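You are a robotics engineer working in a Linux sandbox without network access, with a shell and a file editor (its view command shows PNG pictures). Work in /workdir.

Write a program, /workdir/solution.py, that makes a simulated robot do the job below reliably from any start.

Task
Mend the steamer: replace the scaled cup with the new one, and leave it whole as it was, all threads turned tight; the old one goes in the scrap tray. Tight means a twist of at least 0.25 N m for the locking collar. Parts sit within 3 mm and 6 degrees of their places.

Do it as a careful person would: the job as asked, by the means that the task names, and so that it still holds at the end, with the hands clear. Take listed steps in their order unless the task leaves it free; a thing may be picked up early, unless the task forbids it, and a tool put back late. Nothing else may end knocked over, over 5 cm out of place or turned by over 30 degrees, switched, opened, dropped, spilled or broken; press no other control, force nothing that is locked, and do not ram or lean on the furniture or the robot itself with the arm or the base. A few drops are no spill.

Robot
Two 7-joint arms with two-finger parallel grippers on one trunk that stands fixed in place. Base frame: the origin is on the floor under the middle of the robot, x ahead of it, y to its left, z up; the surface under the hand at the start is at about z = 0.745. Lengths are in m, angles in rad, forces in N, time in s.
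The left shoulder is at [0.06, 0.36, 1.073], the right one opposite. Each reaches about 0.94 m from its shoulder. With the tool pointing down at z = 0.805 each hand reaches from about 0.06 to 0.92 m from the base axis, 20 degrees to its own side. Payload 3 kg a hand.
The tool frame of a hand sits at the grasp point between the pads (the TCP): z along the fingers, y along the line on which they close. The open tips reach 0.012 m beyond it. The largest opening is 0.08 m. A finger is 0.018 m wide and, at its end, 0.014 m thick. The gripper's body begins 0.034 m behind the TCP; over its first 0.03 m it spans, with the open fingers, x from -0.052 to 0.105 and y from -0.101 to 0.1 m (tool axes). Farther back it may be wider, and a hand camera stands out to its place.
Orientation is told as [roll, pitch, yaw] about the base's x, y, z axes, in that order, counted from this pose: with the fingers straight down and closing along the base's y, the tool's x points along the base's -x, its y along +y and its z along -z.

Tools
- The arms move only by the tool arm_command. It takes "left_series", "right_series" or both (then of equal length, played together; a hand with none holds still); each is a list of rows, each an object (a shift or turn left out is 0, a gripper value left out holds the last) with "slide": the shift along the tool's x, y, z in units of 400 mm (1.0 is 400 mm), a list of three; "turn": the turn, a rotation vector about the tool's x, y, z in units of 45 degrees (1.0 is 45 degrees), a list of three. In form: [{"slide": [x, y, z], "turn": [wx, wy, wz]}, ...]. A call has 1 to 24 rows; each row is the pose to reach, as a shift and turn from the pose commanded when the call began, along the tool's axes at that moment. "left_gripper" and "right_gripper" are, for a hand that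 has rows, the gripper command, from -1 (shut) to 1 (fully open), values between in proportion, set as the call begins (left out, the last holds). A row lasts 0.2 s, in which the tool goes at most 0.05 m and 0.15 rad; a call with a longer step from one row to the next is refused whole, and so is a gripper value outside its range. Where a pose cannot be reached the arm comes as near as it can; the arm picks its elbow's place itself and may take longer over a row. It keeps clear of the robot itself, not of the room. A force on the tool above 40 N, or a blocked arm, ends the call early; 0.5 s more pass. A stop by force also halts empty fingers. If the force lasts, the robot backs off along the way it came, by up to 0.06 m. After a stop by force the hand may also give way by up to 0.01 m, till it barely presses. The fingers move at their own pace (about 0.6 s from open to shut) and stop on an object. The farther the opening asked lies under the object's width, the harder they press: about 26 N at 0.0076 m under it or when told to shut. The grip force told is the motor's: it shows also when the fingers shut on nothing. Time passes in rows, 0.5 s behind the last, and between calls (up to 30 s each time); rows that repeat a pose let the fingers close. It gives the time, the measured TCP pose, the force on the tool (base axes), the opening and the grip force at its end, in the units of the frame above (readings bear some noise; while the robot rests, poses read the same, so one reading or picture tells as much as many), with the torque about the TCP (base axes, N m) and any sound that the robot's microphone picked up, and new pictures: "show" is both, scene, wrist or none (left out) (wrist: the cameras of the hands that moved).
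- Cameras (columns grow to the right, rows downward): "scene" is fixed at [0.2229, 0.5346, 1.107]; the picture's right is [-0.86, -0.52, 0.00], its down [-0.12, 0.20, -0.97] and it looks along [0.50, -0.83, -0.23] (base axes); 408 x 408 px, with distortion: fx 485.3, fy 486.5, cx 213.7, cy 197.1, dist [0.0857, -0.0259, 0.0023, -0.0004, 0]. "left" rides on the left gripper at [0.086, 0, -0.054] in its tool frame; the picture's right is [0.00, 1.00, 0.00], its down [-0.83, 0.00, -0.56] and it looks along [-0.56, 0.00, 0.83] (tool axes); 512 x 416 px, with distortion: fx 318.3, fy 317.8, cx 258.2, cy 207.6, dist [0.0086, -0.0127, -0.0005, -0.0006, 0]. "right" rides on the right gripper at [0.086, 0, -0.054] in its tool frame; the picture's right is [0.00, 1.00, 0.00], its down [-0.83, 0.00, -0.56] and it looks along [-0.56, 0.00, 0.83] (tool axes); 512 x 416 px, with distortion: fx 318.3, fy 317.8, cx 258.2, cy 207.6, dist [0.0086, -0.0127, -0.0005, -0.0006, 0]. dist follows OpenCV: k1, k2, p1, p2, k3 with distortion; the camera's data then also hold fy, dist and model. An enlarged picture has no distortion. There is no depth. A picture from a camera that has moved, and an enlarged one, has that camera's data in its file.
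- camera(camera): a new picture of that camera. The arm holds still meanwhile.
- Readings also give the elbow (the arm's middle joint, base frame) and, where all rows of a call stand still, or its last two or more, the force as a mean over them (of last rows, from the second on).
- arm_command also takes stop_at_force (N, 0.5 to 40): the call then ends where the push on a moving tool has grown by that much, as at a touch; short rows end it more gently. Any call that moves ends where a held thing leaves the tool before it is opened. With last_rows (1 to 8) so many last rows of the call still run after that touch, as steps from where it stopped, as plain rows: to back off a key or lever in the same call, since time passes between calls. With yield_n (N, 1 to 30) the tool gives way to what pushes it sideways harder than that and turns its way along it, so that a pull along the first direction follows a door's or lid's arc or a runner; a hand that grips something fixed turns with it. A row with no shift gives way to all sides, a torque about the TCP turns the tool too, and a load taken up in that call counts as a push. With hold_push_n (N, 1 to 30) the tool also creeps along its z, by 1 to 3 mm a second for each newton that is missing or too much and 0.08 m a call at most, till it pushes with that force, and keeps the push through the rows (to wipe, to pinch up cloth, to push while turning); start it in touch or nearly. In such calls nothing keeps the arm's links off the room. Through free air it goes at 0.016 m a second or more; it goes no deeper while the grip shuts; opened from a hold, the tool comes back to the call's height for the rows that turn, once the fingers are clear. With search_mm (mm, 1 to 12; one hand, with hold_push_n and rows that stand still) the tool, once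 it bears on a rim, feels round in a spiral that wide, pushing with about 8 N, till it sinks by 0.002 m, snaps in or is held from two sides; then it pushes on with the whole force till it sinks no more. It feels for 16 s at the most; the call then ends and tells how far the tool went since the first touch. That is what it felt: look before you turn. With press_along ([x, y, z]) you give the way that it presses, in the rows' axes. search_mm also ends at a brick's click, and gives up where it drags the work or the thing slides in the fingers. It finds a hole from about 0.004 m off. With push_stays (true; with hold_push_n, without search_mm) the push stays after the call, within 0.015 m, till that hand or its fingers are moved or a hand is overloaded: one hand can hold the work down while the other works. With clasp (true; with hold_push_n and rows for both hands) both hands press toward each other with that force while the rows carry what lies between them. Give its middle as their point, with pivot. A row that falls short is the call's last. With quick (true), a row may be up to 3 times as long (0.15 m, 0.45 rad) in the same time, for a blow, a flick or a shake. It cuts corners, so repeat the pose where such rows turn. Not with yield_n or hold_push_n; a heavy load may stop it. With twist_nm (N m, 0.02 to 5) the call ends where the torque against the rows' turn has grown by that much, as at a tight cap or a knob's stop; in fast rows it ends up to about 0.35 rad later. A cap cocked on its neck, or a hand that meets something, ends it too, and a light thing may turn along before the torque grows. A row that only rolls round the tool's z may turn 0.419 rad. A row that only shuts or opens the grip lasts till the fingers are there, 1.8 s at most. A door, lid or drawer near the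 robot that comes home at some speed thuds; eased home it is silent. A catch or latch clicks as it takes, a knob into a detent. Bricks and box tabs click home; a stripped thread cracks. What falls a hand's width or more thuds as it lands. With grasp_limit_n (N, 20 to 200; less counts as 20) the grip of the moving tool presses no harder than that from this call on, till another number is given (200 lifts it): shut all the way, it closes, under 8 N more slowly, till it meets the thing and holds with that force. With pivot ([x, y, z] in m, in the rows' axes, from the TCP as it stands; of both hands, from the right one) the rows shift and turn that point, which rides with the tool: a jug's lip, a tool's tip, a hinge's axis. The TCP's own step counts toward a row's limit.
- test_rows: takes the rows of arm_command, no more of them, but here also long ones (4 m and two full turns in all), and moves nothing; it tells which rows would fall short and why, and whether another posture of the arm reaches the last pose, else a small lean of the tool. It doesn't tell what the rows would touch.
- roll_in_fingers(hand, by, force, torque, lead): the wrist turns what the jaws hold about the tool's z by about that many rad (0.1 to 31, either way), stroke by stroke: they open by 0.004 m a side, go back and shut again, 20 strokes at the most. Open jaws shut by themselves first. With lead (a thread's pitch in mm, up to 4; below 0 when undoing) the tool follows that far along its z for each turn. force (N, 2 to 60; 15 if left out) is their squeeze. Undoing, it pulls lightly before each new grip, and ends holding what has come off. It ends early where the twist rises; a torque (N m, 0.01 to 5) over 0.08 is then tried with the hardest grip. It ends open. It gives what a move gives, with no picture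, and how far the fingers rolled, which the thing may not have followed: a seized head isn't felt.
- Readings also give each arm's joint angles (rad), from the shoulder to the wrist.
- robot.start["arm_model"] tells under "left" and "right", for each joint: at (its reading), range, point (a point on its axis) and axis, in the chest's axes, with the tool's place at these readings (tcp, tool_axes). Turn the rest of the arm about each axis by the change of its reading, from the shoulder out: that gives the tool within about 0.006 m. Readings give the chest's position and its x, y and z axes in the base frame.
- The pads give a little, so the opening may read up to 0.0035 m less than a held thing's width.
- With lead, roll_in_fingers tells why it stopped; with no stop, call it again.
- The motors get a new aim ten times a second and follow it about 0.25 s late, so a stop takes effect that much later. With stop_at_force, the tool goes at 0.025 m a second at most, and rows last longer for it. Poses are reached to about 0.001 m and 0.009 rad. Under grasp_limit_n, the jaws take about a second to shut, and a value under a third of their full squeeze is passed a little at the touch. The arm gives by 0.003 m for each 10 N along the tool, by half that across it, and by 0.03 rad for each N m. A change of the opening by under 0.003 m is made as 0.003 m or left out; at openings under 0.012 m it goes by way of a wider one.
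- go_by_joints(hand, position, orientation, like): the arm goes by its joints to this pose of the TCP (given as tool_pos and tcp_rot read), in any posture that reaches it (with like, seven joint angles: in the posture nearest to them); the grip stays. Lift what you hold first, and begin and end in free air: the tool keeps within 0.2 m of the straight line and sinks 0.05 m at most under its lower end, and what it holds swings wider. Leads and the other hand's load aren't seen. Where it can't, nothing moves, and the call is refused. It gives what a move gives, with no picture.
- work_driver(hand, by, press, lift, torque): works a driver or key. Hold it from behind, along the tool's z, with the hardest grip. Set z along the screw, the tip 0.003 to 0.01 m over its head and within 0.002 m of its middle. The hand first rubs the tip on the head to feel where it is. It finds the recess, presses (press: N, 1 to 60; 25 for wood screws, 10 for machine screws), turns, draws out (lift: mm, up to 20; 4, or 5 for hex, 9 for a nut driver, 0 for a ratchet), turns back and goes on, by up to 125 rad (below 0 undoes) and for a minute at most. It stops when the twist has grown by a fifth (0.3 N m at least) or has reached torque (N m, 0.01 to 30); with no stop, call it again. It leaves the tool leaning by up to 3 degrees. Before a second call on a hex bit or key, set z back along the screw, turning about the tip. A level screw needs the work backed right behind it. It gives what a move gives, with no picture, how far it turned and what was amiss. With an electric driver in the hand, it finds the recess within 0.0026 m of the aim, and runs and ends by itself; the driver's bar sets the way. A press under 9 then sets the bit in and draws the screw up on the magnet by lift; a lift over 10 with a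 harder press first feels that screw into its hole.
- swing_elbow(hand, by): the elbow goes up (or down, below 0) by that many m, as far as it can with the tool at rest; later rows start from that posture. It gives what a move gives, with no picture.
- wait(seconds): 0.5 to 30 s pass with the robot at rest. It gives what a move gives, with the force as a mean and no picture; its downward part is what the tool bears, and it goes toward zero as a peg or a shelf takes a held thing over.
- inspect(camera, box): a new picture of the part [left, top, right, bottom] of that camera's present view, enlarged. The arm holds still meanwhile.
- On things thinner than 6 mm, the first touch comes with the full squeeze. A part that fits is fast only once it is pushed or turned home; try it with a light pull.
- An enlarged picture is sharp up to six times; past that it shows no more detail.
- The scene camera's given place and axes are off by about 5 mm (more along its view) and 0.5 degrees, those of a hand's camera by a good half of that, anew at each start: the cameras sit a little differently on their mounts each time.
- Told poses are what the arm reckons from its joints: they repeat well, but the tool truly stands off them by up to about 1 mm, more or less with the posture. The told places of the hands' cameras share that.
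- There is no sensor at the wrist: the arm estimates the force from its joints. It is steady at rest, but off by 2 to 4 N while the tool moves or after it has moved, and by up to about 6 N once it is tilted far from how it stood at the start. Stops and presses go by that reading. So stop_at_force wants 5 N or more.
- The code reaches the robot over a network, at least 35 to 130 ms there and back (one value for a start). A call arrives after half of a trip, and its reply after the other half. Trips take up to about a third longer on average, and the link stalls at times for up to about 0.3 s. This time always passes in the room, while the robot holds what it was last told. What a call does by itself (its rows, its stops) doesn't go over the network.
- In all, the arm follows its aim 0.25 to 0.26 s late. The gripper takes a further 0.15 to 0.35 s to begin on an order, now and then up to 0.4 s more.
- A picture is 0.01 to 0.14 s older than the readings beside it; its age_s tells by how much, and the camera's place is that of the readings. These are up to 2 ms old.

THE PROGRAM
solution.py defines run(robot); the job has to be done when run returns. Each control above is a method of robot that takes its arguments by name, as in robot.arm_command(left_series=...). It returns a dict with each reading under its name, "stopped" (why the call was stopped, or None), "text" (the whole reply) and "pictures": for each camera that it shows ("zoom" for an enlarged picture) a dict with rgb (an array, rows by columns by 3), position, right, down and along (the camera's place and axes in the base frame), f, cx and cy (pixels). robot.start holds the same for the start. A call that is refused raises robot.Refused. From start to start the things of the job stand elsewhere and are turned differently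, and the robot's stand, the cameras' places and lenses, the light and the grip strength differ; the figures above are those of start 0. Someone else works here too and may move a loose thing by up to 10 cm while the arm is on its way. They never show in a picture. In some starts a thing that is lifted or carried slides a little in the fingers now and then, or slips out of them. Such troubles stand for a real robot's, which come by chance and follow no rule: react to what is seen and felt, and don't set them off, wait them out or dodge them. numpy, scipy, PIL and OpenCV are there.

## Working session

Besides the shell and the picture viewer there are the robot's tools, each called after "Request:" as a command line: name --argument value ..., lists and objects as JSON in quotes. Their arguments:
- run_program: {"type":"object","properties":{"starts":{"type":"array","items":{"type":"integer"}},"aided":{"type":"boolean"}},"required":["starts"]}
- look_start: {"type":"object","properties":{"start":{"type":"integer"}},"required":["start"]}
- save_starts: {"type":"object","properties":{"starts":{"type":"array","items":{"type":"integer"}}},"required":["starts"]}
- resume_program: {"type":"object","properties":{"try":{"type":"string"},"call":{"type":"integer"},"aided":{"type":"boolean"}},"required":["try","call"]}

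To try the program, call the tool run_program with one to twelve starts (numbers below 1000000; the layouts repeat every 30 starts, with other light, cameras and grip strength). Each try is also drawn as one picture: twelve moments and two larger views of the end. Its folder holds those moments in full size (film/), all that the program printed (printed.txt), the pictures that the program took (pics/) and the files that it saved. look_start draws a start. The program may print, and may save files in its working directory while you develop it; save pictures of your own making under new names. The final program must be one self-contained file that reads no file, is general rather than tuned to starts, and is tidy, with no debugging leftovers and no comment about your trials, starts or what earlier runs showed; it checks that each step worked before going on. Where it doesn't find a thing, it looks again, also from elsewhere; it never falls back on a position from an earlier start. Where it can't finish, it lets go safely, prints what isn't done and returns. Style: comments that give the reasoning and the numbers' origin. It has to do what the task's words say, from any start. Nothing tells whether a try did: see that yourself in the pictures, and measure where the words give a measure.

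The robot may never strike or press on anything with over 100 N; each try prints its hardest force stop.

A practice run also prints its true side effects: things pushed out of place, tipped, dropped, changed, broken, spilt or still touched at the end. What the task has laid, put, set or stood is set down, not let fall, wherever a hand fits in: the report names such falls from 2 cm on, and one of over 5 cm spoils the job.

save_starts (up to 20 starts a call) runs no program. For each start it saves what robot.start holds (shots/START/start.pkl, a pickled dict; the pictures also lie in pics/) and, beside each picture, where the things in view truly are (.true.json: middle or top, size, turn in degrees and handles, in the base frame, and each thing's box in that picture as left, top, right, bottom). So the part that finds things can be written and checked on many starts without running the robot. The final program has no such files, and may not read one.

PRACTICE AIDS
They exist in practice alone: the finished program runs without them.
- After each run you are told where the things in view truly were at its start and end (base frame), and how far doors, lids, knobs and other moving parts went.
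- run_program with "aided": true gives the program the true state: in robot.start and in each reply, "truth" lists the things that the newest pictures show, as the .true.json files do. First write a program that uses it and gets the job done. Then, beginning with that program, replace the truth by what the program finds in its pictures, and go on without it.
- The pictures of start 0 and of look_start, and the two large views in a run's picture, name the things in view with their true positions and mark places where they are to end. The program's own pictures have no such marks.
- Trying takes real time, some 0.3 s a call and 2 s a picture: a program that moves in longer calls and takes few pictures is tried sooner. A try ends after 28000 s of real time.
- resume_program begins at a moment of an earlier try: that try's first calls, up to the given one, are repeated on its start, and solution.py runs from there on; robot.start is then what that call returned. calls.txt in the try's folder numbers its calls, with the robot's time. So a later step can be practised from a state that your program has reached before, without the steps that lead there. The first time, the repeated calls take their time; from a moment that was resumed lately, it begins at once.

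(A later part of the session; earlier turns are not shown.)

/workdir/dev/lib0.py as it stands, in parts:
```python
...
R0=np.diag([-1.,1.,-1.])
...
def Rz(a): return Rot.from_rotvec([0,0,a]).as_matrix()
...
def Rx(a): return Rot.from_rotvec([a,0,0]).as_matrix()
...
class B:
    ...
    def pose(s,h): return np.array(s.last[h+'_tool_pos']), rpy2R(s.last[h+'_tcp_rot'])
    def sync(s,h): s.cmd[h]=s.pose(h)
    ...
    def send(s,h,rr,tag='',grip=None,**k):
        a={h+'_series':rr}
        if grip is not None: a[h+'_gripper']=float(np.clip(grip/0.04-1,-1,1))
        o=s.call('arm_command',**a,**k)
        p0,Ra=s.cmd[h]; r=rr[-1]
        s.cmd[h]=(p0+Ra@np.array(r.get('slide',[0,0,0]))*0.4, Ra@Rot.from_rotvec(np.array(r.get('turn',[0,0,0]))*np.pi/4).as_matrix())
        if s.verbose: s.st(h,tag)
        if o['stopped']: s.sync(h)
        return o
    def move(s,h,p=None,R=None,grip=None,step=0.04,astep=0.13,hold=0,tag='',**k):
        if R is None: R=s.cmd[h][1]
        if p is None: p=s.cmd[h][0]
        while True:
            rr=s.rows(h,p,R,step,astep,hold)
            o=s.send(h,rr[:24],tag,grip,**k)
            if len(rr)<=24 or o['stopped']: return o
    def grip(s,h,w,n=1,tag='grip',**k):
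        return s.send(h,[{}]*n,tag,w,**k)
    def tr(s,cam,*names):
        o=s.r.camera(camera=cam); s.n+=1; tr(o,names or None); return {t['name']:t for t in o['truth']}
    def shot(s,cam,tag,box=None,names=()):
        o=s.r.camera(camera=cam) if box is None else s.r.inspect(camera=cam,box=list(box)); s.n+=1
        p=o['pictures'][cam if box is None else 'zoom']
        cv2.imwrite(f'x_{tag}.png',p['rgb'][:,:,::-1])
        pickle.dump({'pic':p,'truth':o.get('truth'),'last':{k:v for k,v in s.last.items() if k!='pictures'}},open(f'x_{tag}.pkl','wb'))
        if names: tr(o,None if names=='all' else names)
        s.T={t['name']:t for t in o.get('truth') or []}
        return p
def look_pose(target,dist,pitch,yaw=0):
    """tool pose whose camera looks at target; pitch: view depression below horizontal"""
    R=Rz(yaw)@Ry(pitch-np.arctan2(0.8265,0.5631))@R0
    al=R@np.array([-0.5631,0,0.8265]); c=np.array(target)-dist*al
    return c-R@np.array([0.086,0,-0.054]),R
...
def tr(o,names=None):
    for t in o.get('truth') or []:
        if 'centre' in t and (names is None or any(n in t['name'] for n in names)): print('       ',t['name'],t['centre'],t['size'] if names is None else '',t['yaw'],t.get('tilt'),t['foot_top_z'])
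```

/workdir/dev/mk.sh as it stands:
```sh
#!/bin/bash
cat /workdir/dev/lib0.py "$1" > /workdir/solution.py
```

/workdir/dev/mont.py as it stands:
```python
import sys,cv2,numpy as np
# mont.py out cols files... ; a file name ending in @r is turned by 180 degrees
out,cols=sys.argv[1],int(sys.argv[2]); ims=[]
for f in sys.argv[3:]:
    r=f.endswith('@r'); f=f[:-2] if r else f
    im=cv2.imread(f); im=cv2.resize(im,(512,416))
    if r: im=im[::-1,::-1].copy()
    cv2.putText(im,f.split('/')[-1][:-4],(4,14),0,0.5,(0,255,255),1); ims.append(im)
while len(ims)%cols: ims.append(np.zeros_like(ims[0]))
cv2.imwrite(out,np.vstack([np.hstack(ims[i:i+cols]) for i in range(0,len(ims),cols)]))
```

Request:
run_program --starts '[12]' --aided true

```text
start 12: the program ran to its end; ended at 52 s after 47 calls; force stops 0; side effects: st collar is still touched; picture: runs/007_start12/film.png
truly, at the start (base frame, m): new cup middle [0.635, 0.272, 0.781], turned -37.0 degrees; vent lid middle [0.66, 0.01, 0.872], turned -90.0 degrees; locking collar middle [0.66, 0.01, 0.866], turned -90.0 degrees; face hood middle [0.66, 0.01, 0.935], turned -90.0 degrees; scrap top [0.575, -0.265, 0.758], turned -90.0 degrees; scrap tray middle [0.575, -0.265, 0.765], turned -90.0 degrees; steamer base middle [0.66, 0.01, 0.796], turned -90.0 degrees; leaflet middle [0.915, -0.09, 0.878], turned -89.0 degrees; grey work board middle [0.64, -0.01, 0.749], turned -90.0 degrees
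truly, at the end (base frame, m): locking collar middle [0.66, 0.01, 0.866], turned -90.0 degrees; face hood middle [0.458, 0.261, 0.789], turned -90.0 degrees; scrap top [0.575, -0.265, 0.758], turned -90.0 degrees; steamer base middle [0.66, 0.01, 0.796], turned -90.0 degrees; grey work board middle [0.64, -0.01, 0.749], turned -90.0 degrees; leaflet middle [0.915, -0.09, 0.878], turned -89.0 degrees; scrap tray middle [0.575, -0.265, 0.765], turned -90.0 degrees
] T [0.13 -0.13 0.07] w 0.0027 36.0 
        face hood [0.66, 0.009, 0.938]  -90.0 2 [0.891, 0.985]
        steamer base [0.66, 0.01, 0.796]  -90.0 0 [0.754, 0.839]
#32 pull t 30.3 l [0.6595 0.0622 0.9683] [-0.461 0.000 0.000] e [-0.5 -1.3 -1.7] [12 2 2] F [1.3 0.3 0.6] T [0.22 0.03 -0.02] w 0.0027 35.4 
        face hood [0.66, 0.009, 0.94]  -90.0 2 [0.892, 0.987]
        steamer base [0.66, 0.01, 0.796]  -90.0 0 [0.754, 0.839]
#34  t 31.3 l [0.6597 0.0621 1.0104] [-0.454 0.005 0.003] e [-0.3 -1.4 -1.6] [10 5 3] F [2.2 1.6 0.3] T [0.01 0.17 -0.19] w 0.0027 36.1 
#35  t 33.7 l [0.4590 0.3112 1.0123] [-0.456 0.004 0.003] e [-1.0 -2.3 0.3] [8 4 3] F [1.5 0.0 1.3] T [0.46 0.26 -0.17] w 0.0027 36.6 
#36  t 35.2 l [0.4583 0.3134 0.8283] [-0.456 0.004 0.003] e [-1.7 -0.1 1.3] [8 4 3] F [0.8 0.0 1.3] T [0.33 0.09 0.05] w 0.0027 36.2 
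#37 setdown t 37.0 l [0.4585 0.3133 0.8182] [-0.466 0.002 0.000] e [-1.5 -0.2 16.2] [-2 2 0] F [2.6 -0.2 0.4] T [0.29 0.10 -0.03] w 0.0027 36.0 stopped in row 6 (left hand): the force on the tool changed by as much as was asked; the commanded pose now lies on the row's line, as far along as the tool got
#38 grip t 38.2 l [0.4585 0.3132 0.8183] [-0.459 -0.002 0.000] e [0.0 -0.1 0.1] [7 -4 0] F [1.3 0.8 0.2] T [0.21 0.01 -0.14] w 0.0297 0.1 
#39  t 39.4 l [0.4584 0.3568 0.9080] [-0.452 0.002 0.004] e [-0.1 -1.2 0.3] [14 0 4] F [0.4 0.3 0.1] T [0.23 -0.03 -0.07] w 0.0297 0.0 
#40  t 41.1 l [0.4998 0.2977 1.0997] [0.014 0.000 0.003] e [-0.2 -2.3 -0.3] [14 0 3] F [-0.9 -0.3 1.3] T [0.05 -0.18 0.00] w 0.0297 0.1 
#41  t 43.5 r [0.6103 -0.0402 1.0231] [0.001 0.001 -0.002] e [0.3 -0.2 -0.9] [1 1 -2] F [-1.2 -0.6 0.9] T [0.09 -0.14 0.09] w 0.08 0.0 
#42  t 45.7 r [0.6598 0.0098 0.9543] [0.000 0.002 -0.998] e [-0.2 -0.2 0.3] [2 1 2] F [-0.8 0.6 0.6] T [0.04 -0.12 0.19] w 0.08 0.1 
#43  t 48.5 l [0.6123 0.1822 0.9615] [0.009 -0.611 -1.309] e [0.6 -1.7 -1.7] [13 -4 -4] F [-1.3 0.5 -0.6] T [0.04 -0.06 0.11] w 0.0297 0.1 
        locking collar [0.66, 0.01, 0.866]  -90.0 0 [0.829, 0.902]
        steamer base [0.66, 0.01, 0.796]  -90.0 0 [0.754, 0.839]
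#45  t 50.1 r [0.6600 0.0104 0.8881] [0.000 0.002 -1.000] e [0.0 0.4 0.1] [2 1 0] F [-1.0 -0.2 0.8] T [0.19 -0.06 0.02] w 0.08 0.0 
#46 grip t 51.8 r [0.6599 0.0103 0.8882] [0.000 0.002 -1.000] e [-0.1 0.3 0.2] [2 1 0] F [-1.2 -0.3 1.0] T [0.18 -0.09 0.03] w 0.053 36.0 
        locking collar [0.66, 0.01, 0.866]  -90.0 0 [0.829, 0.902]
        steamer base [0.66, 0.01, 0.796]  -90.0 0 [0.754, 0.839]
```

```bash
cd /workdir; d=$(ls -d runs/* | tail -1); cat $d/printed.txt; tail -1 $d/calls.txt
```

```text
#1  t 1.4 r [0.5003 -0.2502 1.0994] [0.002 -0.003 0.000] e [0.3 -0.2 -0.6] [2 -3 0] F [-1.5 0.9 0.6] T [-0.07 -0.11 0.17] w 0.08 0.0 
#2  t 3.5 r [0.5552 -0.1216 1.0102] [0.000 -0.524 0.904] e [0.1 0.5 -0.4] [1 -1 4] F [-1.2 -1.0 1.4] T [0.17 -0.11 0.11] w 0.08 0.2 
#3  t 5.5 l [0.6597 0.0991 1.0337] [-0.464 0.004 0.002] e [-0.3 -0.2 0.2] [0 4 2] F [0.6 0.9 1.2] T [0.19 0.08 0.04] w 0.0325 0.0 
#4 still t 6.6 l [0.6598 0.0995 1.0333] [-0.464 0.002 0.003] e [-0.2 0.2 -0.2] [0 2 3] F [1.0 1.0 1.0] T [0.21 0.15 -0.12] w 0.0325 0.0 
#5 still t 7.8 l [0.6598 0.0995 1.0332] [-0.464 0.002 0.003] e [-0.2 0.2 -0.3] [0 2 3] F [1.0 1.0 1.1] T [0.21 0.16 -0.12] w 0.0325 0.0 
#6 still t 8.9 l [0.6598 0.0995 1.0332] [-0.464 0.002 0.003] e [-0.2 0.2 -0.3] [0 2 3] F [1.0 1.0 1.1] T [0.21 0.16 -0.10] w 0.0325 0.1 
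#7  t 10.3 l [0.6595 0.0630 0.9624] [-0.464 0.000 0.003] e [-0.5 -0.5 0.4] [0 0 3] F [0.1 0.1 0.6] T [0.34 0.04 -0.07] w 0.0325 0.0 
#8 still t 11.4 l [0.6596 0.0633 0.9621] [-0.464 0.002 0.003] e [-0.4 -0.2 0.1] [0 2 3] F [0.4 0.3 0.4] T [0.32 0.08 -0.05] w 0.0325 0.0 
#9 grip t 12.6 l [0.6598 0.0636 0.9619] [-0.473 0.000 0.004] e [-0.2 0.1 -0.1] [-9 -0 4] F [0.1 1.0 0.8] T [0.09 -0.02 -0.12] w 0.0027 36.3 
        face hood [0.66, 0.009, 0.935]  -90.0 0 [0.89, 0.98]
        steamer base [0.66, 0.01, 0.797]  -90.0 0 [0.754, 0.84]
#11 pull t 13.8 l [0.6598 0.0632 0.9647] [-0.469 0.002 0.004] e [-0.2 -0.3 0.7] [-5 2 4] F [-0.5 -0.9 2.7] T [0.15 -0.07 -0.06] w 0.0027 35.9 heard: pop
        face hood [0.66, 0.01, 0.937]  -90.0 1 [0.891, 0.983]
        steamer base [0.66, 0.01, 0.796]  -90.0 0 [0.754, 0.839]
#13 pull t 15.0 l [0.6597 0.0632 0.9652] [-0.466 0.002 0.003] e [-0.3 -0.3 -0.8] [-2 2 3] F [-0.5 -1.0 0.9] T [0.11 -0.03 -0.12] w 0.0027 36.0 
        face hood [0.66, 0.009, 0.937]  -90.0 2 [0.891, 0.984]
        steamer base [0.66, 0.01, 0.796]  -90.0 0 [0.754, 0.839]
#15 pull t 16.2 l [0.6597 0.0631 0.9680] [-0.465 0.002 0.003] e [-0.3 -0.4 0.0] [-1 2 3] F [0.3 -0.8 -0.1] T [0.23 0.04 -0.16] w 0.0027 35.9 
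        face hood [0.66, 0.01, 0.94]  -90.0 2 [0.893, 0.987]
        steamer base [0.66, 0.01, 0.796]  -90.0 0 [0.754, 0.839]
#17 pull t 17.4 l [0.6598 0.0632 0.9701] [-0.465 0.002 0.003] e [-0.2 -0.3 0.1] [-1 2 3] F [-0.8 -1.8 -0.4] T [0.28 -0.12 -0.06] w 0.0027 36.2 
        face hood [0.66, 0.01, 0.942]  -90.0 2 [0.895, 0.988]
        steamer base [0.66, 0.01, 0.796]  -90.0 0 [0.754, 0.839]
#19 up t 18.6 l [0.6599 0.0634 0.9920] [-0.465 0.002 0.003] e [-0.1 -0.1 0.0] [-1 2 3] F [-0.2 -0.6 0.8] T [0.31 -0.07 -0.13] w 0.0027 36.1 
#20 down t 20.2 l [0.6600 0.0629 0.9654] [-0.468 0.002 0.002] e [0.0 -0.6 0.4] [-4 2 2] F [0.0 0.4 2.6] T [0.07 0.09 0.08] w 0.0027 36.1 
#21 push t 23.1 l [0.6608 0.0646 0.9620] [-0.473 -0.002 -0.002] e [0.8 1.1 15.0] [-9 -2 -2] F [-0.1 2.6 5.8] T [-0.04 0.10 0.07] w 0.0027 35.8 stopped in row 10 (left hand): the force on the tool changed by as much as was asked; the commanded pose now lies on the row's line, as far along as the tool got
        face hood [0.661, 0.01, 0.935]  -90.0 1 [0.889, 0.981]
        steamer base [0.66, 0.01, 0.796]  -90.0 0 [0.754, 0.839]
#23 still t 24.3 l [0.6608 0.0646 0.9619] [-0.473 -0.002 -0.002] e [0.0 0.0 -0.1] [0 0 0] F [-0.5 3.5 6.6] T [-0.01 0.11 0.03] w 0.0027 36.0 
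#24 back t 25.5 l [0.6605 0.0634 0.9625] [-0.467 -0.003 0.002] e [0.5 -0.1 0.5] [6 -1 4] F [1.5 4.2 5.3] T [-0.08 0.06 0.03] w 0.0027 35.5 
        face hood [0.661, 0.009, 0.935]  -90.0 1 [0.889, 0.981]
        steamer base [0.66, 0.01, 0.796]  -90.0 0 [0.754, 0.839]
#26 pull t 26.7 l [0.6602 0.0631 0.9636] [-0.467 0.000 0.002] e [0.2 -0.4 -0.4] [6 2 4] F [-1.6 3.1 2.2] T [-0.22 -0.19 0.02] w 0.0027 35.2 
        face hood [0.66, 0.009, 0.937]  -90.0 1 [0.891, 0.982]
        steamer base [0.66, 0.01, 0.796]  -90.0 0 [0.754, 0.839]
#28 pull t 27.9 l [0.6597 0.0621 0.9651] [-0.464 -0.002 0.001] e [-0.3 -1.4 -0.9] [9 -0 3] F [-0.8 2.9 0.7] T [-0.10 -0.23 0.04] w 0.0027 35.7 
        face hood [0.66, 0.009, 0.937]  -90.0 2 [0.891, 0.984]
        steamer base [0.66, 0.01, 0.796]  -90.0 0 [0.754, 0.839]
#30 pull t 29.1 l [0.6598 0.0622 0.9663] [-0.461 0.000 0.002] e [-0.2 -1.3 -1.7] [12 2 4] F [-0.4 0.5 -1.6] T [0.13 -0.13 0.07] w 0.0027 36.0 
        face hood [0.66, 0.009, 0.938]  -90.0 2 [0.891, 0.985]
        steamer base [0.66, 0.01, 0.796]  -90.0 0 [0.754, 0.839]
#32 pull t 30.3 l [0.6595 0.0622 0.9683] [-0.461 0.000 0.000] e [-0.5 -1.3 -1.7] [12 2 2] F [1.3 0.3 0.6] T [0.22 0.03 -0.02] w 0.0027 35.4 
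        face hood [0.66, 0.009, 0.94]  -90.0 2 [0.892, 0.987]
        steamer base [0.66, 0.01, 0.796]  -90.0 0 [0.754, 0.839]
#34  t 31.3 l [0.6597 0.0621 1.0104] [-0.454 0.005 0.003] e [-0.3 -1.4 -1.6] [10 5 3] F [2.2 1.6 0.3] T [0.01 0.17 -0.19] w 0.0027 36.1 
#35  t 33.7 l [0.4590 0.3112 1.0123] [-0.456 0.004 0.003] e [-1.0 -2.3 0.3] [8 4 3] F [1.5 0.0 1.3] T [0.46 0.26 -0.17] w 0.0027 36.6 
#36  t 35.2 l [0.4583 0.3134 0.8283] [-0.456 0.004 0.003] e [-1.7 -0.1 1.3] [8 4 3] F [0.8 0.0 1.3] T [0.33 0.09 0.05] w 0.0027 36.2 
#37 setdown t 37.0 l [0.4585 0.3133 0.8182] [-0.466 0.002 0.000] e [-1.5 -0.2 16.2] [-2 2 0] F [2.6 -0.2 0.4] T [0.29 0.10 -0.03] w 0.0027 36.0 stopped in row 6 (left hand): the force on the tool changed by as much as was asked; the commanded pose now lies on the row's line, as far along as the tool got
#38 grip t 38.2 l [0.4585 0.3132 0.8183] [-0.459 -0.002 0.000] e [0.0 -0.1 0.1] [7 -4 0] F [1.3 0.8 0.2] T [0.21 0.01 -0.14] w 0.0297 0.1 
#39  t 39.4 l [0.4584 0.3568 0.9080] [-0.452 0.002 0.004] e [-0.1 -1.2 0.3] [14 0 4] F [0.4 0.3 0.1] T [0.23 -0.03 -0.07] w 0.0297 0.0 
#40  t 41.1 l [0.4998 0.2977 1.0997] [0.014 0.000 0.003] e [-0.2 -2.3 -0.3] [14 0 3] F [-0.9 -0.3 1.3] T [0.05 -0.18 0.00] w 0.0297 0.1 
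#41  t 43.5 r [0.6103 -0.0402 1.0231] [0.001 0.001 -0.002] e [0.3 -0.2 -0.9] [1 1 -2] F [-1.2 -0.6 0.9] T [0.09 -0.14 0.09] w 0.08 0.0 
#42  t 45.7 r [0.6598 0.0098 0.9543] [0.000 0.002 -0.998] e [-0.2 -0.2 0.3] [2 1 2] F [-0.8 0.6 0.6] T [0.04 -0.12 0.19] w 0.08 0.1 
#43  t 48.5 l [0.6123 0.1822 0.9615] [0.009 -0.611 -1.309] e [0.6 -1.7 -1.7] [13 -4 -4] F [-1.3 0.5 -0.6] T [0.04 -0.06 0.11] w 0.0297 0.1 
        locking collar [0.66, 0.01, 0.866]  -90.0 0 [0.829, 0.902]
        steamer base [0.66, 0.01, 0.796]  -90.0 0 [0.754, 0.839]
#45  t 50.1 r [0.6600 0.0104 0.8881] [0.000 0.002 -1.000] e [0.0 0.4 0.1] [2 1 0] F [-1.0 -0.2 0.8] T [0.19 -0.06 0.02] w 0.08 0.0 
#46 grip t 51.8 r [0.6599 0.0103 0.8882] [0.000 0.002 -1.000] e [-0.1 0.3 0.2] [2 1 0] F [-1.2 -0.3 1.0] T [0.18 -0.09 0.03] w 0.053 36.0 
        locking collar [0.66, 0.01, 0.866]  -90.0 0 [0.829, 0.902]
        steamer base [0.66, 0.01, 0.796]  -90.0 0 [0.754, 0.839]
47 51.8 s camera
```

```bash
cd /workdir; python3 - <<'E'
s=open('dev/lib0.py').read()
s=s.replace("""        if o['stopped']: s.sync(h)
""","""        if o['stopped']:
            # on the row's line, as far along as the tool got
            d=s.cmd[h][0]-p0; w=Rot.from_matrix(Ra.T@s.cmd[h][1]).as_rotvec(); pm,Rm=s.pose(h)
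            if np.linalg.norm(w)>0.05: f=Rot.from_matrix(Ra.T@Rm).as_rotvec()@w/(w@w)
            elif np.linalg.norm(d)>1e-6: f=(pm-p0)@d/(d@d)
            else: f=0
            s.cmd[h]=(p0+f*d,Ra@Rot.from_rotvec(f*w).as_matrix())
""")
open('dev/lib0.py','w').write(s)
E
cat > dev/e5.py <<'E'
def run(robot):
    b=B(robot)
    S=np.array([0.66,0.01,0.754])
    a=np.radians(26.6)
    R=Rx(-a)@R0
    g=S+[0,0.0535,0.208]
    b.cmd['left']=(g+[0,0,0.03],R)
    b.move('left',g+[0,0,0.002],step=0.01,hold=2,tag='down')
    b.tr('right','hood','base')
    b.grip('left',0.032,n=3)
    b.tr('right','hood','base')
    b.shot('right','c0',(206,170,306,250))
    b.move('left',g-0.06*R[:,2])
    b.move('left',S+[0,0,0.26],R0,grip=0.07)
    b.move('left',S+[0,0,0.19],step=0.004,stop_at_force=5,tag='touch')
    b.tr('right','hood','base')
    b.shot('right','c1')
    for f in (8,15,22,30):
        b.send('left',[{}]*8,'push',hold_push_n=f); 
        b.tr('right','hood','base')
    b.shot('right','c2',(206,170,306,250))
    b.move('left',b.cmd['left'][0]+[0,0,0.05],hold=2)
    b.sync('left')
    b.move('left',g-0.06*R[:,2],R,grip=0.032)
    b.move('left',g,R,step=0.02)
    b.grip('left',0)
    for dz in (0.002,0.004,0.006,0.008):
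        b.move('left',g+[0,0,dz],hold=2,tag='pull')
        b.tr('right','hood','base')
E
dev/mk.sh dev/e5.py; cat > dev/last.sh <<'E'
#!/bin/bash
cd /workdir; d=$(ls -d runs/* | tail -1); echo $d; cat $d/printed.txt | sed 's/; the commanded pose now lies on the row.s line, as far along as the tool got//; s/the force on the tool changed by as much as was asked/force/' | cut -c1-420; tail -1 $d/calls.txt; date
E
chmod +x dev/last.sh
```

```text
(no output)
```

Request:
resume_program --try "007_start12" --call 19 --aided true

```text
start 12: the program ran to its end; ended at 47 s after 31 calls; force stops 0; side effects: st hood is still touched; picture: runs/008_start12/film.png
truly, at the start (base frame, m): new cup middle [0.635, 0.272, 0.781], turned -37.0 degrees; vent lid middle [0.66, 0.01, 0.872], turned -90.0 degrees; locking collar middle [0.66, 0.01, 0.866], turned -90.0 degrees; face hood middle [0.66, 0.01, 0.935], turned -90.0 degrees; scrap top [0.575, -0.265, 0.758], turned -90.0 degrees; scrap tray middle [0.575, -0.265, 0.765], turned -90.0 degrees; steamer base middle [0.66, 0.01, 0.796], turned -90.0 degrees; leaflet middle [0.915, -0.09, 0.878], turned -89.0 degrees; grey work board middle [0.64, -0.01, 0.749], turned -90.0 degrees
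truly, at the end (base frame, m): new cup middle [0.635, 0.272, 0.781], turned -37.0 degrees; vent lid middle [0.66, 0.013, 0.875], turned -91.0 degrees; locking collar middle [0.66, 0.014, 0.869], turned -91.0 degrees; face hood middle [0.66, 0.01, 0.938], turned -90.0 degrees; steamer base middle [0.66, 0.018, 0.8], turned -91.0 degrees; grey work board middle [0.64, -0.01, 0.749], turned -90.0 degrees; leaflet middle [0.915, -0.09, 0.878], turned -89.0 degrees
01, 0.796]  -90.0 0 [0.754, 0.839]
#13 push t 32.2 l [0.6606 0.0096 0.9677] [-0.005 -0.009 0.002] e [0.6 -0.4 -1.0] [-5 -9 2] F [-0.8 -0.8 14.8] T [0.24 -0.19 0.03] w 0.0693 0.0 
        face hood [0.66, 0.01, 0.936]  -89.0 0 [0.891, 0.981]
        steamer base [0.66, 0.01, 0.796]  -90.0 0 [0.754, 0.839]
#15 push t 34.4 l [0.6612 0.0090 0.9655] [-0.010 -0.010 0.002] e [1.2 -1.0 -3.2] [-10 -10 2] F [-3.6 2.1 21.7] T [0.01 0.00 -0.08] w 0.069 0.0 heard: snap
        face hood [0.66, 0.01, 0.935]  -89.0 1 [0.889, 0.98]
        steamer base [0.66, 0.01, 0.796]  -90.0 0 [0.754, 0.839]
#17 push t 36.6 l [0.6614 0.0082 0.9647] [-0.021 -0.016 0.000] e [1.4 -1.8 -4.0] [-21 -16 -0] F [-5.9 2.0 31.2] T [-0.15 0.00 -0.06] w 0.0685 0.0 
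        face hood [0.66, 0.01, 0.935]  -89.0 1 [0.889, 0.98]
        steamer base [0.66, 0.01, 0.796]  -90.0 0 [0.754, 0.839]
#20  t 38.1 l [0.6599 0.0099 0.9977] [0.000 -0.004 0.002] e [-0.1 -0.1 -21.0] [0 -4 2] F [-0.3 0.5 2.1] T [0.13 -0.15 0.12] w 0.0698 0.1 
#21  t 39.6 l [0.6606 0.0904 1.0151] [-0.462 -0.002 0.004] e [0.6 0.0 -0.5] [2 -2 4] F [-1.2 0.0 2.1] T [0.33 -0.20 0.06] w 0.0318 0.1 
#22  t 41.0 l [0.6602 0.0633 0.9617] [-0.466 0.002 -0.003] e [0.2 -0.2 -0.3] [-2 2 -3] F [-0.4 -0.5 1.0] T [0.37 -0.01 0.07] w 0.0318 0.0 
#23 grip t 42.1 l [0.6605 0.0634 0.9615] [-0.478 0.004 -0.002] e [0.5 -0.1 -0.5] [-14 4 -2] F [0.6 -1.3 -0.1] T [-0.02 0.08 0.13] w 0.003 36.0 
#24 pull t 43.2 l [0.6604 0.0623 0.9620] [-0.477 0.004 -0.002] e [0.4 -1.2 -2.0] [-13 4 -2] F [0.3 -3.7 -6.0] T [-0.21 0.09 0.09] w 0.0027 36.3 
        face hood [0.66, 0.009, 0.935]  -89.0 1 [0.89, 0.981]
        steamer base [0.66, 0.01, 0.797]  -90.0 0 [0.754, 0.84]
#26 pull t 44.5 l [0.6600 0.0623 0.9622] [-0.477 0.004 0.000] e [0.0 -1.2 -3.8] [-13 4 0] F [0.9 -4.8 -8.4] T [-0.19 -0.04 0.08] w 0.0027 36.1 
        face hood [0.66, 0.009, 0.935]  -89.0 1 [0.89, 0.981]
        steamer base [0.66, 0.01, 0.797]  -90.0 1 [0.754, 0.84]
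#28 pull t 45.7 l [0.6599 0.0625 0.9645] [-0.467 0.005 -0.004] e [-0.1 -1.0 -3.5] [-3 5 -4] F [0.9 -2.7 -7.6] T [0.25 0.04 0.01] w 0.0027 36.1 
        face hood [0.659, 0.009, 0.937]  -90.0 2 [0.89, 0.984]
        steamer base [0.66, 0.014, 0.798]  -91.0 2 [0.753, 0.843]
#30 pull t 46.9 l [0.6607 0.0627 0.9670] [-0.461 0.003 -0.004] e [0.7 -0.8 -3.0] [3 3 -4] F [1.2 -1.8 -7.0] T [0.48 0.06 -0.03] w 0.0027 35.6 
        face hood [0.66, 0.01, 0.938]  -90.0 3 [0.889, 0.986]
        steamer base [0.66, 0.018, 0.8]  -91.0 3 [0.753, 0.846]
```

```bash
cd /workdir; dev/last.sh | head -24
```

```text
runs/008_start12
#1 down t 20.2 l [0.6597 0.0633 0.9648] [-0.470 0.002 0.004] e [-0.3 -0.2 0.8] [-6 2 4] F [0.1 1.8 3.3] T [-0.13 0.01 0.13] w 0.0027 36.1 
        face hood [0.66, 0.009, 0.937]  -90.0 1 [0.891, 0.983]
        steamer base [0.66, 0.01, 0.796]  -90.0 0 [0.754, 0.839]
#3 grip t 21.8 l [0.6597 0.0632 0.9639] [-0.463 -0.004 0.003] e [-0.3 -0.3 -0.1] [1 -4 3] F [0.2 0.8 1.4] T [0.26 0.02 0.03] w 0.0318 0.1 
        face hood [0.66, 0.01, 0.936]  -89.0 0 [0.892, 0.981]
        steamer base [0.66, 0.01, 0.796]  -90.0 0 [0.754, 0.839]
#6  t 22.9 l [0.6598 0.0896 1.0157] [-0.463 -0.004 0.003] e [-0.2 -0.8 0.1] [1 -4 3] F [1.5 0.8 -0.2] T [0.06 0.17 -0.10] w 0.0318 0.0 
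#7  t 24.4 l [0.6600 0.0101 1.0144] [0.002 -0.002 0.002] e [0.0 0.1 0.4] [2 -2 2] F [0.8 0.7 1.3] T [0.04 0.00 0.01] w 0.0698 0.0 
#8 touch t 27.7 l [0.6606 0.0095 0.9687] [-0.001 -0.004 0.002] e [0.6 -0.5 24.7] [-1 -4 2] F [-1.0 0.0 3.2] T [0.06 -0.29 -0.07] w 0.0693 0.2 stopped in row 14 (left hand): force
        face hood [0.66, 0.01, 0.936]  -89.0 0 [0.891, 0.981]
        steamer base [0.66, 0.01, 0.796]  -90.0 0 [0.754, 0.839]
#11 push t 30.0 l [0.6604 0.0095 0.9683] [-0.003 -0.005 0.002] e [0.4 -0.5 -0.4] [-3 -5 2] F [-0.9 -0.5 7.9] T [0.20 -0.15 0.01] w 0.0695 0.0 
        face hood [0.66, 0.01, 0.936]  -89.0 0 [0.891, 0.981]
        steamer base [0.66, 0.01, 0.796]  -90.0 0 [0.754, 0.839]
#13 push t 32.2 l [0.6606 0.0096 0.9677] [-0.005 -0.009 0.002] e [0.6 -0.4 -1.0] [-5 -9 2] F [-0.8 -0.8 14.8] T [0.24 -0.19 0.03] w 0.0693 0.0 
        face hood [0.66, 0.01, 0.936]  -89.0 0 [0.891, 0.981]
        steamer base [0.66, 0.01, 0.796]  -90.0 0 [0.754, 0.839]
#15 push t 34.4 l [0.6612 0.0090 0.9655] [-0.010 -0.010 0.002] e [1.2 -1.0 -3.2] [-10 -10 2] F [-3.6 2.1 21.7] T [0.01 0.00 -0.08] w 0.069 0.0 heard: snap
        face hood [0.66, 0.01, 0.935]  -89.0 1 [0.889, 0.98]
        steamer base [0.66, 0.01, 0.796]  -90.0 0 [0.754, 0.839]
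#17 push t 36.6 l [0.6614 0.0082 0.9647] [-0.021 -0.016 0.000] e [1.4 -1.8 -4.0] [-21 -16 -0] F [-5.9 2.0 31.2] T [-0.15 0.00 -0.06] w 0.0685 0.0 
        face hood [0.66, 0.01, 0.935]  -89.0 1 [0.889, 0.98]
        steamer base [0.66, 0.01, 0.796]  -90.0 0 [0.754, 0.839]
```

```bash
cd /workdir; cat > dev/e6.py <<'E'
def run(robot):
    b=B(robot)
    S=np.array([0.66,0.01,0.754])
    a=np.radians(26.6)
    R=Rx(-a)@R0
    g=S+[0,0.0535,0.208]
    b.move('right',[0.5,-0.25,1.1],R0)
    b.move('left',[0.5,0.1,1.05],R0)
    for i,(yaw,pit) in enumerate([(np.pi/2,0.2),(0.9,0.2)]):
        p,Rr=look_pose([0.5,0.1,1.10],0.33,pit,yaw)
        b.move('right',p,Rr); b.shot('right',f'h{i}')
    b.move('left',[0.5,0.1,1.05],Rz(-np.pi/2-0.67)@R0); b.shot('right',f'h2')
    b.move('left',[0.5,0.1,1.05],Rz(0.9)@R0); b.shot('right',f'h3')
    b.move('left',[0.5,0.2,1.1],R0)
    p,Rr=look_pose(S+[0,0,0.13],0.3,0.45,0.9)
    b.move('right',p,Rr)
    b.shot('right','h4',(190,190,330,300))
    b.move('left',g-0.08*R[:,2],R,grip=0.032)
    b.move('left',g,R,step=0.02)
    b.grip('left',0.012,n=3)
    b.grip('left',0.0,n=8,grasp_limit_n=20)
    b.tr('right','hood','base')
    for dz in (0.001,0.002,0.003,0.004,0.006,0.008,0.012):
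        b.move('left',g+[0,0,dz],hold=2,tag='pull')
        b.tr('right','hood','base')
E
dev/mk.sh dev/e6.py
```

```text
(no output)
```

Request:
run_program --starts '[12]' --aided true

```text
start 12: the program ran to its end; ended at 39 s after 33 calls; force stops 0; side effects: st hood is still touched; picture: runs/009_start12/film.png
truly, at the start (base frame, m): new cup middle [0.635, 0.272, 0.781], turned -37.0 degrees; vent lid middle [0.66, 0.01, 0.872], turned -90.0 degrees; locking collar middle [0.66, 0.01, 0.866], turned -90.0 degrees; face hood middle [0.66, 0.01, 0.935], turned -90.0 degrees; scrap top [0.575, -0.265, 0.758], turned -90.0 degrees; scrap tray middle [0.575, -0.265, 0.765], turned -90.0 degrees; steamer base middle [0.66, 0.01, 0.796], turned -90.0 degrees; leaflet middle [0.915, -0.09, 0.878], turned -89.0 degrees; grey work board middle [0.64, -0.01, 0.749], turned -90.0 degrees
truly, at the end (base frame, m): new cup middle [0.635, 0.272, 0.781], turned -37.0 degrees; vent lid middle [0.66, 0.009, 0.872], turned -90.0 degrees; locking collar middle [0.66, 0.01, 0.866], turned -90.0 degrees; face hood middle [0.66, 0.01, 0.946], turned -90.0 degrees; steamer base middle [0.66, 0.01, 0.796], turned -90.0 degrees; grey work board middle [0.64, -0.01, 0.749], turned -90.0 degrees; leaflet middle [0.915, -0.09, 0.878], turned -89.0 degrees
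 T [0.37 0.02 -0.10] w 0.0325 0.0 
#16  t 26.0 l [0.6599 0.0633 0.9622] [-0.466 -0.003 -0.002] e [-0.1 -0.2 0.2] [-2 -3 -2] F [-0.5 1.6 0.7] T [0.09 -0.02 0.07] w 0.0325 0.1 
#17 grip t 27.5 l [0.6599 0.0634 0.9620] [-0.466 -0.003 -0.002] e [-0.1 -0.1 -0.0] [-2 -3 -2] F [-0.6 1.2 0.4] T [0.19 0.00 0.05] w 0.0125 0.1 
#18 grip t 30.1 l [0.6599 0.0634 0.9623] [-0.469 -0.004 0.000] e [-0.1 -0.1 0.3] [-5 -4 -0] F [-0.2 0.2 2.9] T [0.14 0.06 -0.09] w 0.003 18.8 heard: pop
        face hood [0.66, 0.009, 0.935]  -90.0 1 [0.89, 0.98]
        steamer base [0.66, 0.01, 0.796]  -90.0 0 [0.754, 0.839]
#20 pull t 31.3 l [0.6599 0.0632 0.9625] [-0.468 -0.004 0.000] e [-0.1 -0.3 -0.5] [-4 -4 -0] F [-0.3 0.0 2.2] T [0.17 0.03 -0.10] w 0.003 18.5 
        face hood [0.66, 0.009, 0.935]  -90.0 1 [0.89, 0.981]
        steamer base [0.66, 0.01, 0.796]  -90.0 0 [0.754, 0.839]
#22 pull t 32.5 l [0.6602 0.0634 0.9642] [-0.469 -0.004 0.000] e [0.2 -0.1 0.2] [-5 -4 -0] F [-0.8 -0.1 2.7] T [0.19 -0.10 -0.04] w 0.003 18.5 
        face hood [0.66, 0.009, 0.937]  -90.0 1 [0.891, 0.982]
        steamer base [0.66, 0.01, 0.796]  -90.0 0 [0.754, 0.839]
#24 pull t 33.7 l [0.6598 0.0632 0.9650] [-0.466 -0.002 -0.002] e [-0.2 -0.3 0.0] [-2 -2 -2] F [-0.4 -0.9 0.8] T [0.20 -0.05 -0.05] w 0.003 18.2 
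        face hood [0.66, 0.009, 0.937]  -90.0 1 [0.891, 0.983]
        steamer base [0.66, 0.01, 0.796]  -90.0 0 [0.754, 0.839]
#26 pull t 35.0 l [0.6600 0.0630 0.9659] [-0.466 -0.004 -0.002] e [0.0 -0.5 -0.1] [-2 -4 -2] F [-0.6 -1.0 -0.4] T [0.27 0.02 0.02] w 0.003 17.9 
        face hood [0.66, 0.009, 0.938]  -90.0 2 [0.891, 0.984]
        steamer base [0.66, 0.01, 0.796]  -90.0 0 [0.754, 0.839]
#28 pull t 36.2 l [0.6600 0.0631 0.9679] [-0.464 -0.004 -0.002] e [0.0 -0.4 -0.1] [0 -4 -2] F [-0.3 -0.8 1.2] T [0.42 0.15 -0.04] w 0.003 17.8 
        face hood [0.66, 0.01, 0.939]  -90.0 2 [0.893, 0.986]
        steamer base [0.66, 0.01, 0.796]  -90.0 0 [0.754, 0.839]
#30 pull t 37.5 l [0.6600 0.0630 0.9697] [-0.466 -0.004 -0.002] e [0.0 -0.5 -0.3] [-2 -4 -2] F [0.9 -1.0 -0.4] T [0.45 0.15 -0.12] w 0.003 17.8 
        face hood [0.66, 0.01, 0.941]  -90.0 2 [0.895, 0.988]
        steamer base [0.66, 0.01, 0.796]  -90.0 0 [0.754, 0.839]
#32 pull t 38.7 l [0.6600 0.0632 0.9740] [-0.464 -0.004 -0.002] e [0.0 -0.3 0.0] [0 -4 -2] F [0.1 0.4 0.6] T [0.26 -0.26 -0.09] w 0.003 18.6 
        face hood [0.66, 0.01, 0.946]  -90.0 2 [0.899, 0.992]
        steamer base [0.66, 0.01, 0.796]  -90.0 0 [0.754, 0.839]
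```

```bash
cd /workdir; dev/last.sh | head -24;  d=$(ls -d runs/* | tail -1); python3 dev/mont.py dev/m.png 3 $d/x_h{0,1,2,3,4}.png@r
```

```text
runs/009_start12
#1  t 1.4 r [0.5002 -0.2502 1.0996] [0.002 -0.003 0.000] e [0.2 -0.2 -0.4] [2 -3 0] F [-1.6 0.8 0.7] T [-0.04 -0.12 0.12] w 0.08 0.0 
#2  t 3.1 l [0.5000 0.0998 1.0498] [0.004 0.000 0.002] e [0.0 -0.2 -0.2] [4 0 2] F [0.1 1.6 1.4] T [-0.02 -0.06 0.03] w 0.08 0.0 
#3  t 6.6 r [0.5002 -0.1248 1.1869] [-0.007 -0.775 1.578] e [0.2 -0.6 -0.0] [2 -5 2] F [-2.9 -0.9 1.9] T [0.17 -0.27 -0.31] w 0.08 0.0 
#5  t 8.4 r [0.3613 -0.0755 1.1864] [0.005 -0.771 0.894] e [0.7 0.1 -0.5] [1 4 -3] F [-2.6 -1.2 1.1] T [0.27 -0.15 0.05] w 0.08 0.1 
#7  t 12.6 l [0.5003 0.0998 1.0499] [-0.004 0.002 -2.243] e [0.3 -0.2 -0.1] [4 2 -2] F [-1.2 0.4 3.1] T [0.04 -0.16 0.08] w 0.08 0.1 
#9  t 18.1 l [0.5001 0.1000 1.0499] [0.000 -0.004 0.780] e [0.1 0.0 -0.1] [3 -3 6] F [0.1 -0.6 1.6] T [0.19 0.04 -0.04] w 0.08 0.1 
#10  t 18.8 l [0.5001 0.1000 1.0498] [0.000 -0.004 0.902] e [0.1 0.0 -0.2] [3 -2 2] F [-2.4 0.5 3.0] T [0.02 -0.26 0.03] w 0.08 0.0 
#12  t 20.9 l [0.4995 0.1997 1.1003] [-0.002 -0.003 0.000] e [-0.5 -0.3 0.3] [-2 -3 -0] F [0.4 0.5 1.4] T [0.17 -0.11 0.01] w 0.08 0.2 
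#13  t 22.8 r [0.5551 -0.1226 1.0102] [-0.002 -0.522 0.901] e [-0.0 -0.5 -0.4] [-2 -1 0] F [-2.8 0.0 2.0] T [-0.08 -0.32 -0.14] w 0.08 0.1 
#15  t 24.6 l [0.6606 0.0996 1.0339] [-0.464 -0.002 -0.003] e [0.6 0.3 0.4] [0 -2 -3] F [1.1 0.9 2.8] T [0.37 0.02 -0.10] w 0.0325 0.0 
#16  t 26.0 l [0.6599 0.0633 0.9622] [-0.466 -0.003 -0.002] e [-0.1 -0.2 0.2] [-2 -3 -2] F [-0.5 1.6 0.7] T [0.09 -0.02 0.07] w 0.0325 0.1 
#17 grip t 27.5 l [0.6599 0.0634 0.9620] [-0.466 -0.003 -0.002] e [-0.1 -0.1 -0.0] [-2 -3 -2] F [-0.6 1.2 0.4] T [0.19 0.00 0.05] w 0.0125 0.1 
#18 grip t 30.1 l [0.6599 0.0634 0.9623] [-0.469 -0.004 0.000] e [-0.1 -0.1 0.3] [-5 -4 -0] F [-0.2 0.2 2.9] T [0.14 0.06 -0.09] w 0.003 18.8 heard: pop
        face hood [0.66, 0.009, 0.935]  -90.0 1 [0.89, 0.98]
        steamer base [0.66, 0.01, 0.796]  -90.0 0 [0.754, 0.839]
#20 pull t 31.3 l [0.6599 0.0632 0.9625] [-0.468 -0.004 0.000] e [-0.1 -0.3 -0.5] [-4 -4 -0] F [-0.3 0.0 2.2] T [0.17 0.03 -0.10] w 0.003 18.5 
        face hood [0.66, 0.009, 0.935]  -90.0 1 [0.89, 0.981]
        steamer base [0.66, 0.01, 0.796]  -90.0 0 [0.754, 0.839]
#22 pull t 32.5 l [0.6602 0.0634 0.9642] [-0.469 -0.004 0.000] e [0.2 -0.1 0.2] [-5 -4 -0] F [-0.8 -0.1 2.7] T [0.19 -0.10 -0.04] w 0.003 18.5 
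        face hood [0.66, 0.009, 0.937]  -90.0 1 [0.891, 0.982]
        steamer base [0.66, 0.01, 0.796]  -90.0 0 [0.754, 0.839]
#24 pull t 33.7 l [0.6598 0.0632 0.9650] [-0.466 -0.002 -0.002] e [-0.2 -0.3 0.0] [-2 -2 -2] F [-0.4 -0.9 0.8] T [0.20 -0.05 -0.05] w 0.003 18.2 
        face hood [0.66, 0.009, 0.937]  -90.0 1 [0.891, 0.983]
```

View /workdir/dev/m.png

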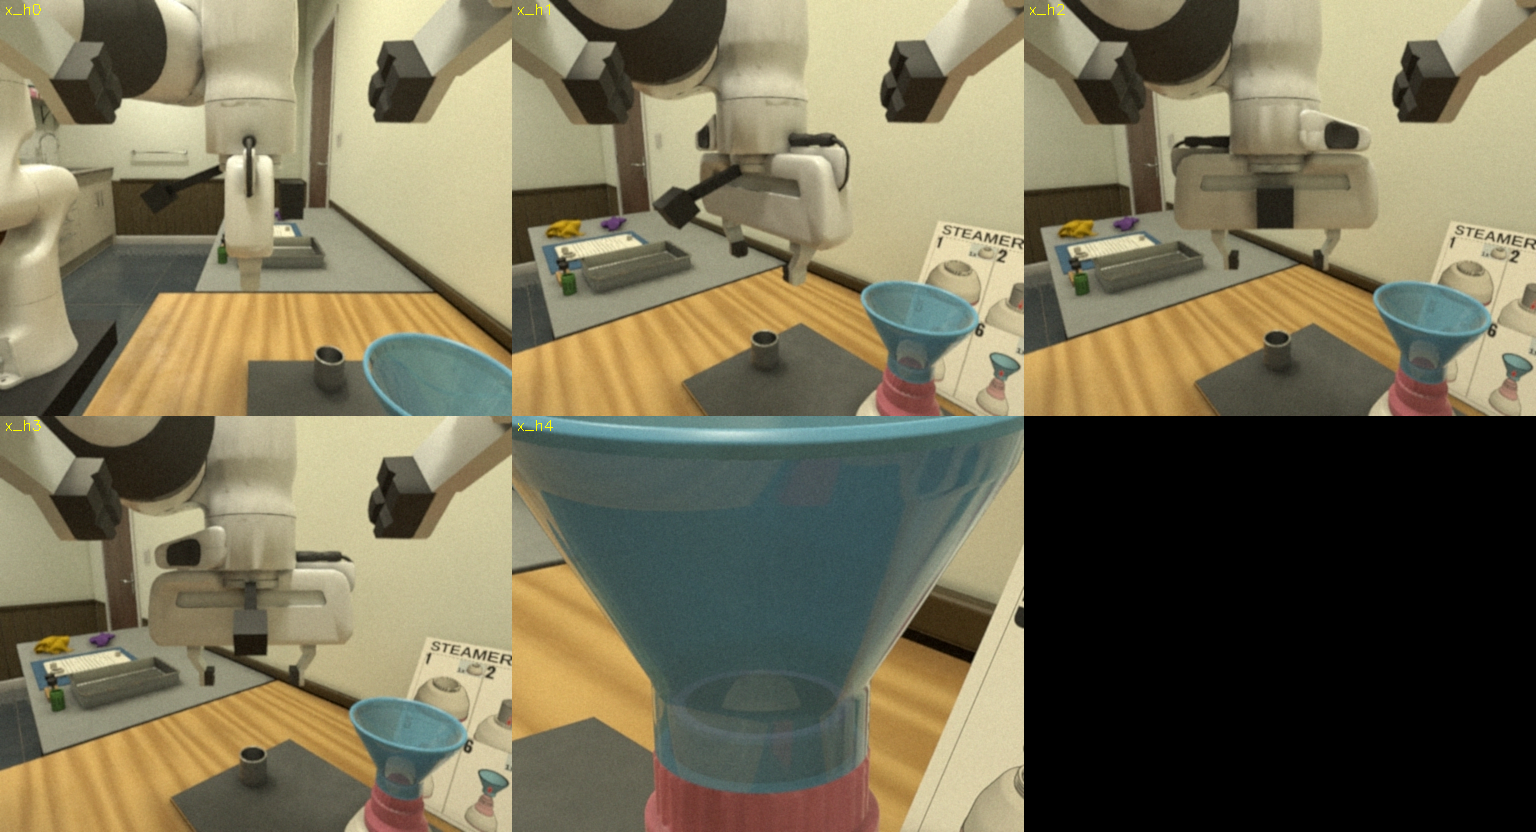

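```bash
cd /workdir; cat > dev/e7.py <<'E'
def roll(a,n,dz=0): return [{'turn':[0,0,-a*(i+1)/n/(np.pi/4)],'slide':[0,0,-dz*(i+1)/n/0.4]} for i in range(n)]
def run(robot):
    b=B(robot)
    S=np.array([0.66,0.01,0.754])
    b.cmd['right']=(S+[0,0,0.134],Rz(-1.0)@R0)
    b.send('right',[{}]*6,'press',hold_push_n=18)
    b.tr('left','collar','base')
    for i in range(6):
        b.send('right',roll(0.06,3),'turn',hold_push_n=18)
        b.tr('left','collar','base')
    b.send('right',[{}]*4,'light',hold_push_n=2)
    for i in range(5):
        b.send('right',roll(0.6,3),'turn',hold_push_n=2)
        b.tr('left','collar','base')
    b.shot('left','d0',(190,150,330,260))
E
dev/mk.sh dev/e7.py
```

```text
(no output)
```

Request:
resume_program --try "007_start12" --call 47 --aided true

```text
start 12: the program ran to its end; ended at 69 s after 26 calls; force stops 0; side effects: st collar is still touched; picture: runs/010_start12/film.png
truly, at the start (base frame, m): new cup middle [0.635, 0.272, 0.781], turned -37.0 degrees; vent lid middle [0.66, 0.01, 0.872], turned -90.0 degrees; locking collar middle [0.66, 0.01, 0.866], turned -90.0 degrees; face hood middle [0.66, 0.01, 0.935], turned -90.0 degrees; scrap top [0.575, -0.265, 0.758], turned -90.0 degrees; scrap tray middle [0.575, -0.265, 0.765], turned -90.0 degrees; steamer base middle [0.66, 0.01, 0.796], turned -90.0 degrees; leaflet middle [0.915, -0.09, 0.878], turned -89.0 degrees; grey work board middle [0.64, -0.01, 0.749], turned -90.0 degrees
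truly, at the end (base frame, m): new cup middle [0.635, 0.272, 0.781], turned -37.0 degrees; locking collar middle [0.66, 0.01, 0.867], turned 103.0 degrees; face hood middle [0.458, 0.261, 0.789], turned -90.0 degrees; scrap top [0.575, -0.265, 0.758], turned -90.0 degrees; steamer base middle [0.66, 0.01, 0.796], turned -89.0 degrees; grey work board middle [0.64, -0.01, 0.749], turned -90.0 degrees; leaflet middle [0.915, -0.09, 0.878], turned -89.0 degrees; scrap tray middle [0.575, -0.265, 0.765], turned -90.0 degrees
 -1 -16] F [-5.4 -0.8 17.5] T [-0.16 0.15 -0.29] w 0.053 36.0 
        locking collar [0.66, 0.01, 0.866]  -80.0 0 [0.829, 0.902]
        steamer base [0.66, 0.01, 0.796]  -90.0 0 [0.754, 0.839]
#9 turn t 58.5 r [0.6603 0.0107 0.8883] [0.003 0.000 -0.768] e [0.3 0.7 0.3] [2 -2 -8] F [-3.7 -2.2 17.8] T [-0.08 0.19 -0.18] w 0.053 36.1 
        locking collar [0.66, 0.01, 0.866]  -76.0 0 [0.829, 0.902]
        steamer base [0.66, 0.01, 0.796]  -89.0 0 [0.754, 0.839]
#11 turn t 59.8 r [0.6603 0.0104 0.8884] [0.004 0.000 -0.712] e [0.3 0.4 0.4] [3 -3 -12] F [-6.2 -1.1 19.8] T [-0.26 0.02 -0.13] w 0.053 35.8 
        locking collar [0.661, 0.01, 0.866]  -73.0 0 [0.829, 0.902]
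        steamer base [0.661, 0.01, 0.796]  -89.0 0 [0.754, 0.839]
#13 turn t 61.0 r [0.6604 0.0104 0.8884] [0.005 0.000 -0.647] e [0.4 0.4 0.4] [4 -3 -7] F [-5.4 -0.7 18.5] T [-0.24 0.01 -0.10] w 0.053 35.8 
        locking collar [0.661, 0.01, 0.866]  -70.0 0 [0.829, 0.902]
        steamer base [0.661, 0.01, 0.796]  -89.0 0 [0.754, 0.839]
#15 light t 62.4 r [0.6602 0.0103 0.8884] [0.005 0.002 -0.646] e [0.2 0.3 0.4] [5 -1 -6] F [1.1 3.4 1.9] T [-0.08 -0.15 -0.03] w 0.053 36.3 
#16 turn t 63.5 r [0.6602 0.0103 0.8887] [0.005 0.002 -0.038] e [0.2 0.3 0.7] [5 2 2] F [0.8 3.3 2.4] T [-0.06 0.03 0.11] w 0.053 35.7 
        locking collar [0.66, 0.01, 0.866]  -35.0 0 [0.83, 0.903]
        steamer base [0.66, 0.01, 0.796]  -89.0 0 [0.754, 0.839]
#18 turn t 64.8 r [0.6603 0.0103 0.8889] [0.005 0.001 0.564] e [0.3 0.3 0.9] [4 4 4] F [-1.0 1.7 3.5] T [-0.12 -0.01 0.04] w 0.053 35.7 
        locking collar [0.66, 0.01, 0.866]  0.0 0 [0.83, 0.903]
        steamer base [0.66, 0.01, 0.796]  -89.0 0 [0.754, 0.839]
#20 turn t 66.0 r [0.6604 0.0102 0.8892] [0.005 0.002 1.162] e [0.4 0.2 1.2] [0 5 2] F [-0.6 -0.3 1.1] T [0.05 -0.20 -0.08] w 0.053 35.6 
        locking collar [0.66, 0.01, 0.867]  34.0 0 [0.83, 0.903]
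        steamer base [0.66, 0.01, 0.796]  -89.0 0 [0.754, 0.839]
#22 turn t 67.3 r [0.6605 0.0104 0.8896] [0.005 -0.002 1.761] e [0.5 0.4 1.6] [1 5 1] F [-1.7 1.4 3.5] T [-0.06 -0.04 0.03] w 0.053 35.9 
        locking collar [0.66, 0.01, 0.867]  69.0 0 [0.83, 0.904]
        steamer base [0.66, 0.01, 0.796]  -89.0 0 [0.754, 0.839]
#24 turn t 68.5 r [0.6605 0.0104 0.8899] [0.005 -0.002 2.363] e [0.5 0.4 1.9] [-2 5 3] F [1.1 1.1 3.5] T [-0.16 0.12 0.08] w 0.053 35.8 
        locking collar [0.66, 0.01, 0.867]  103.0 0 [0.831, 0.904]
        steamer base [0.66, 0.01, 0.796]  -89.0 0 [0.754, 0.839]
```

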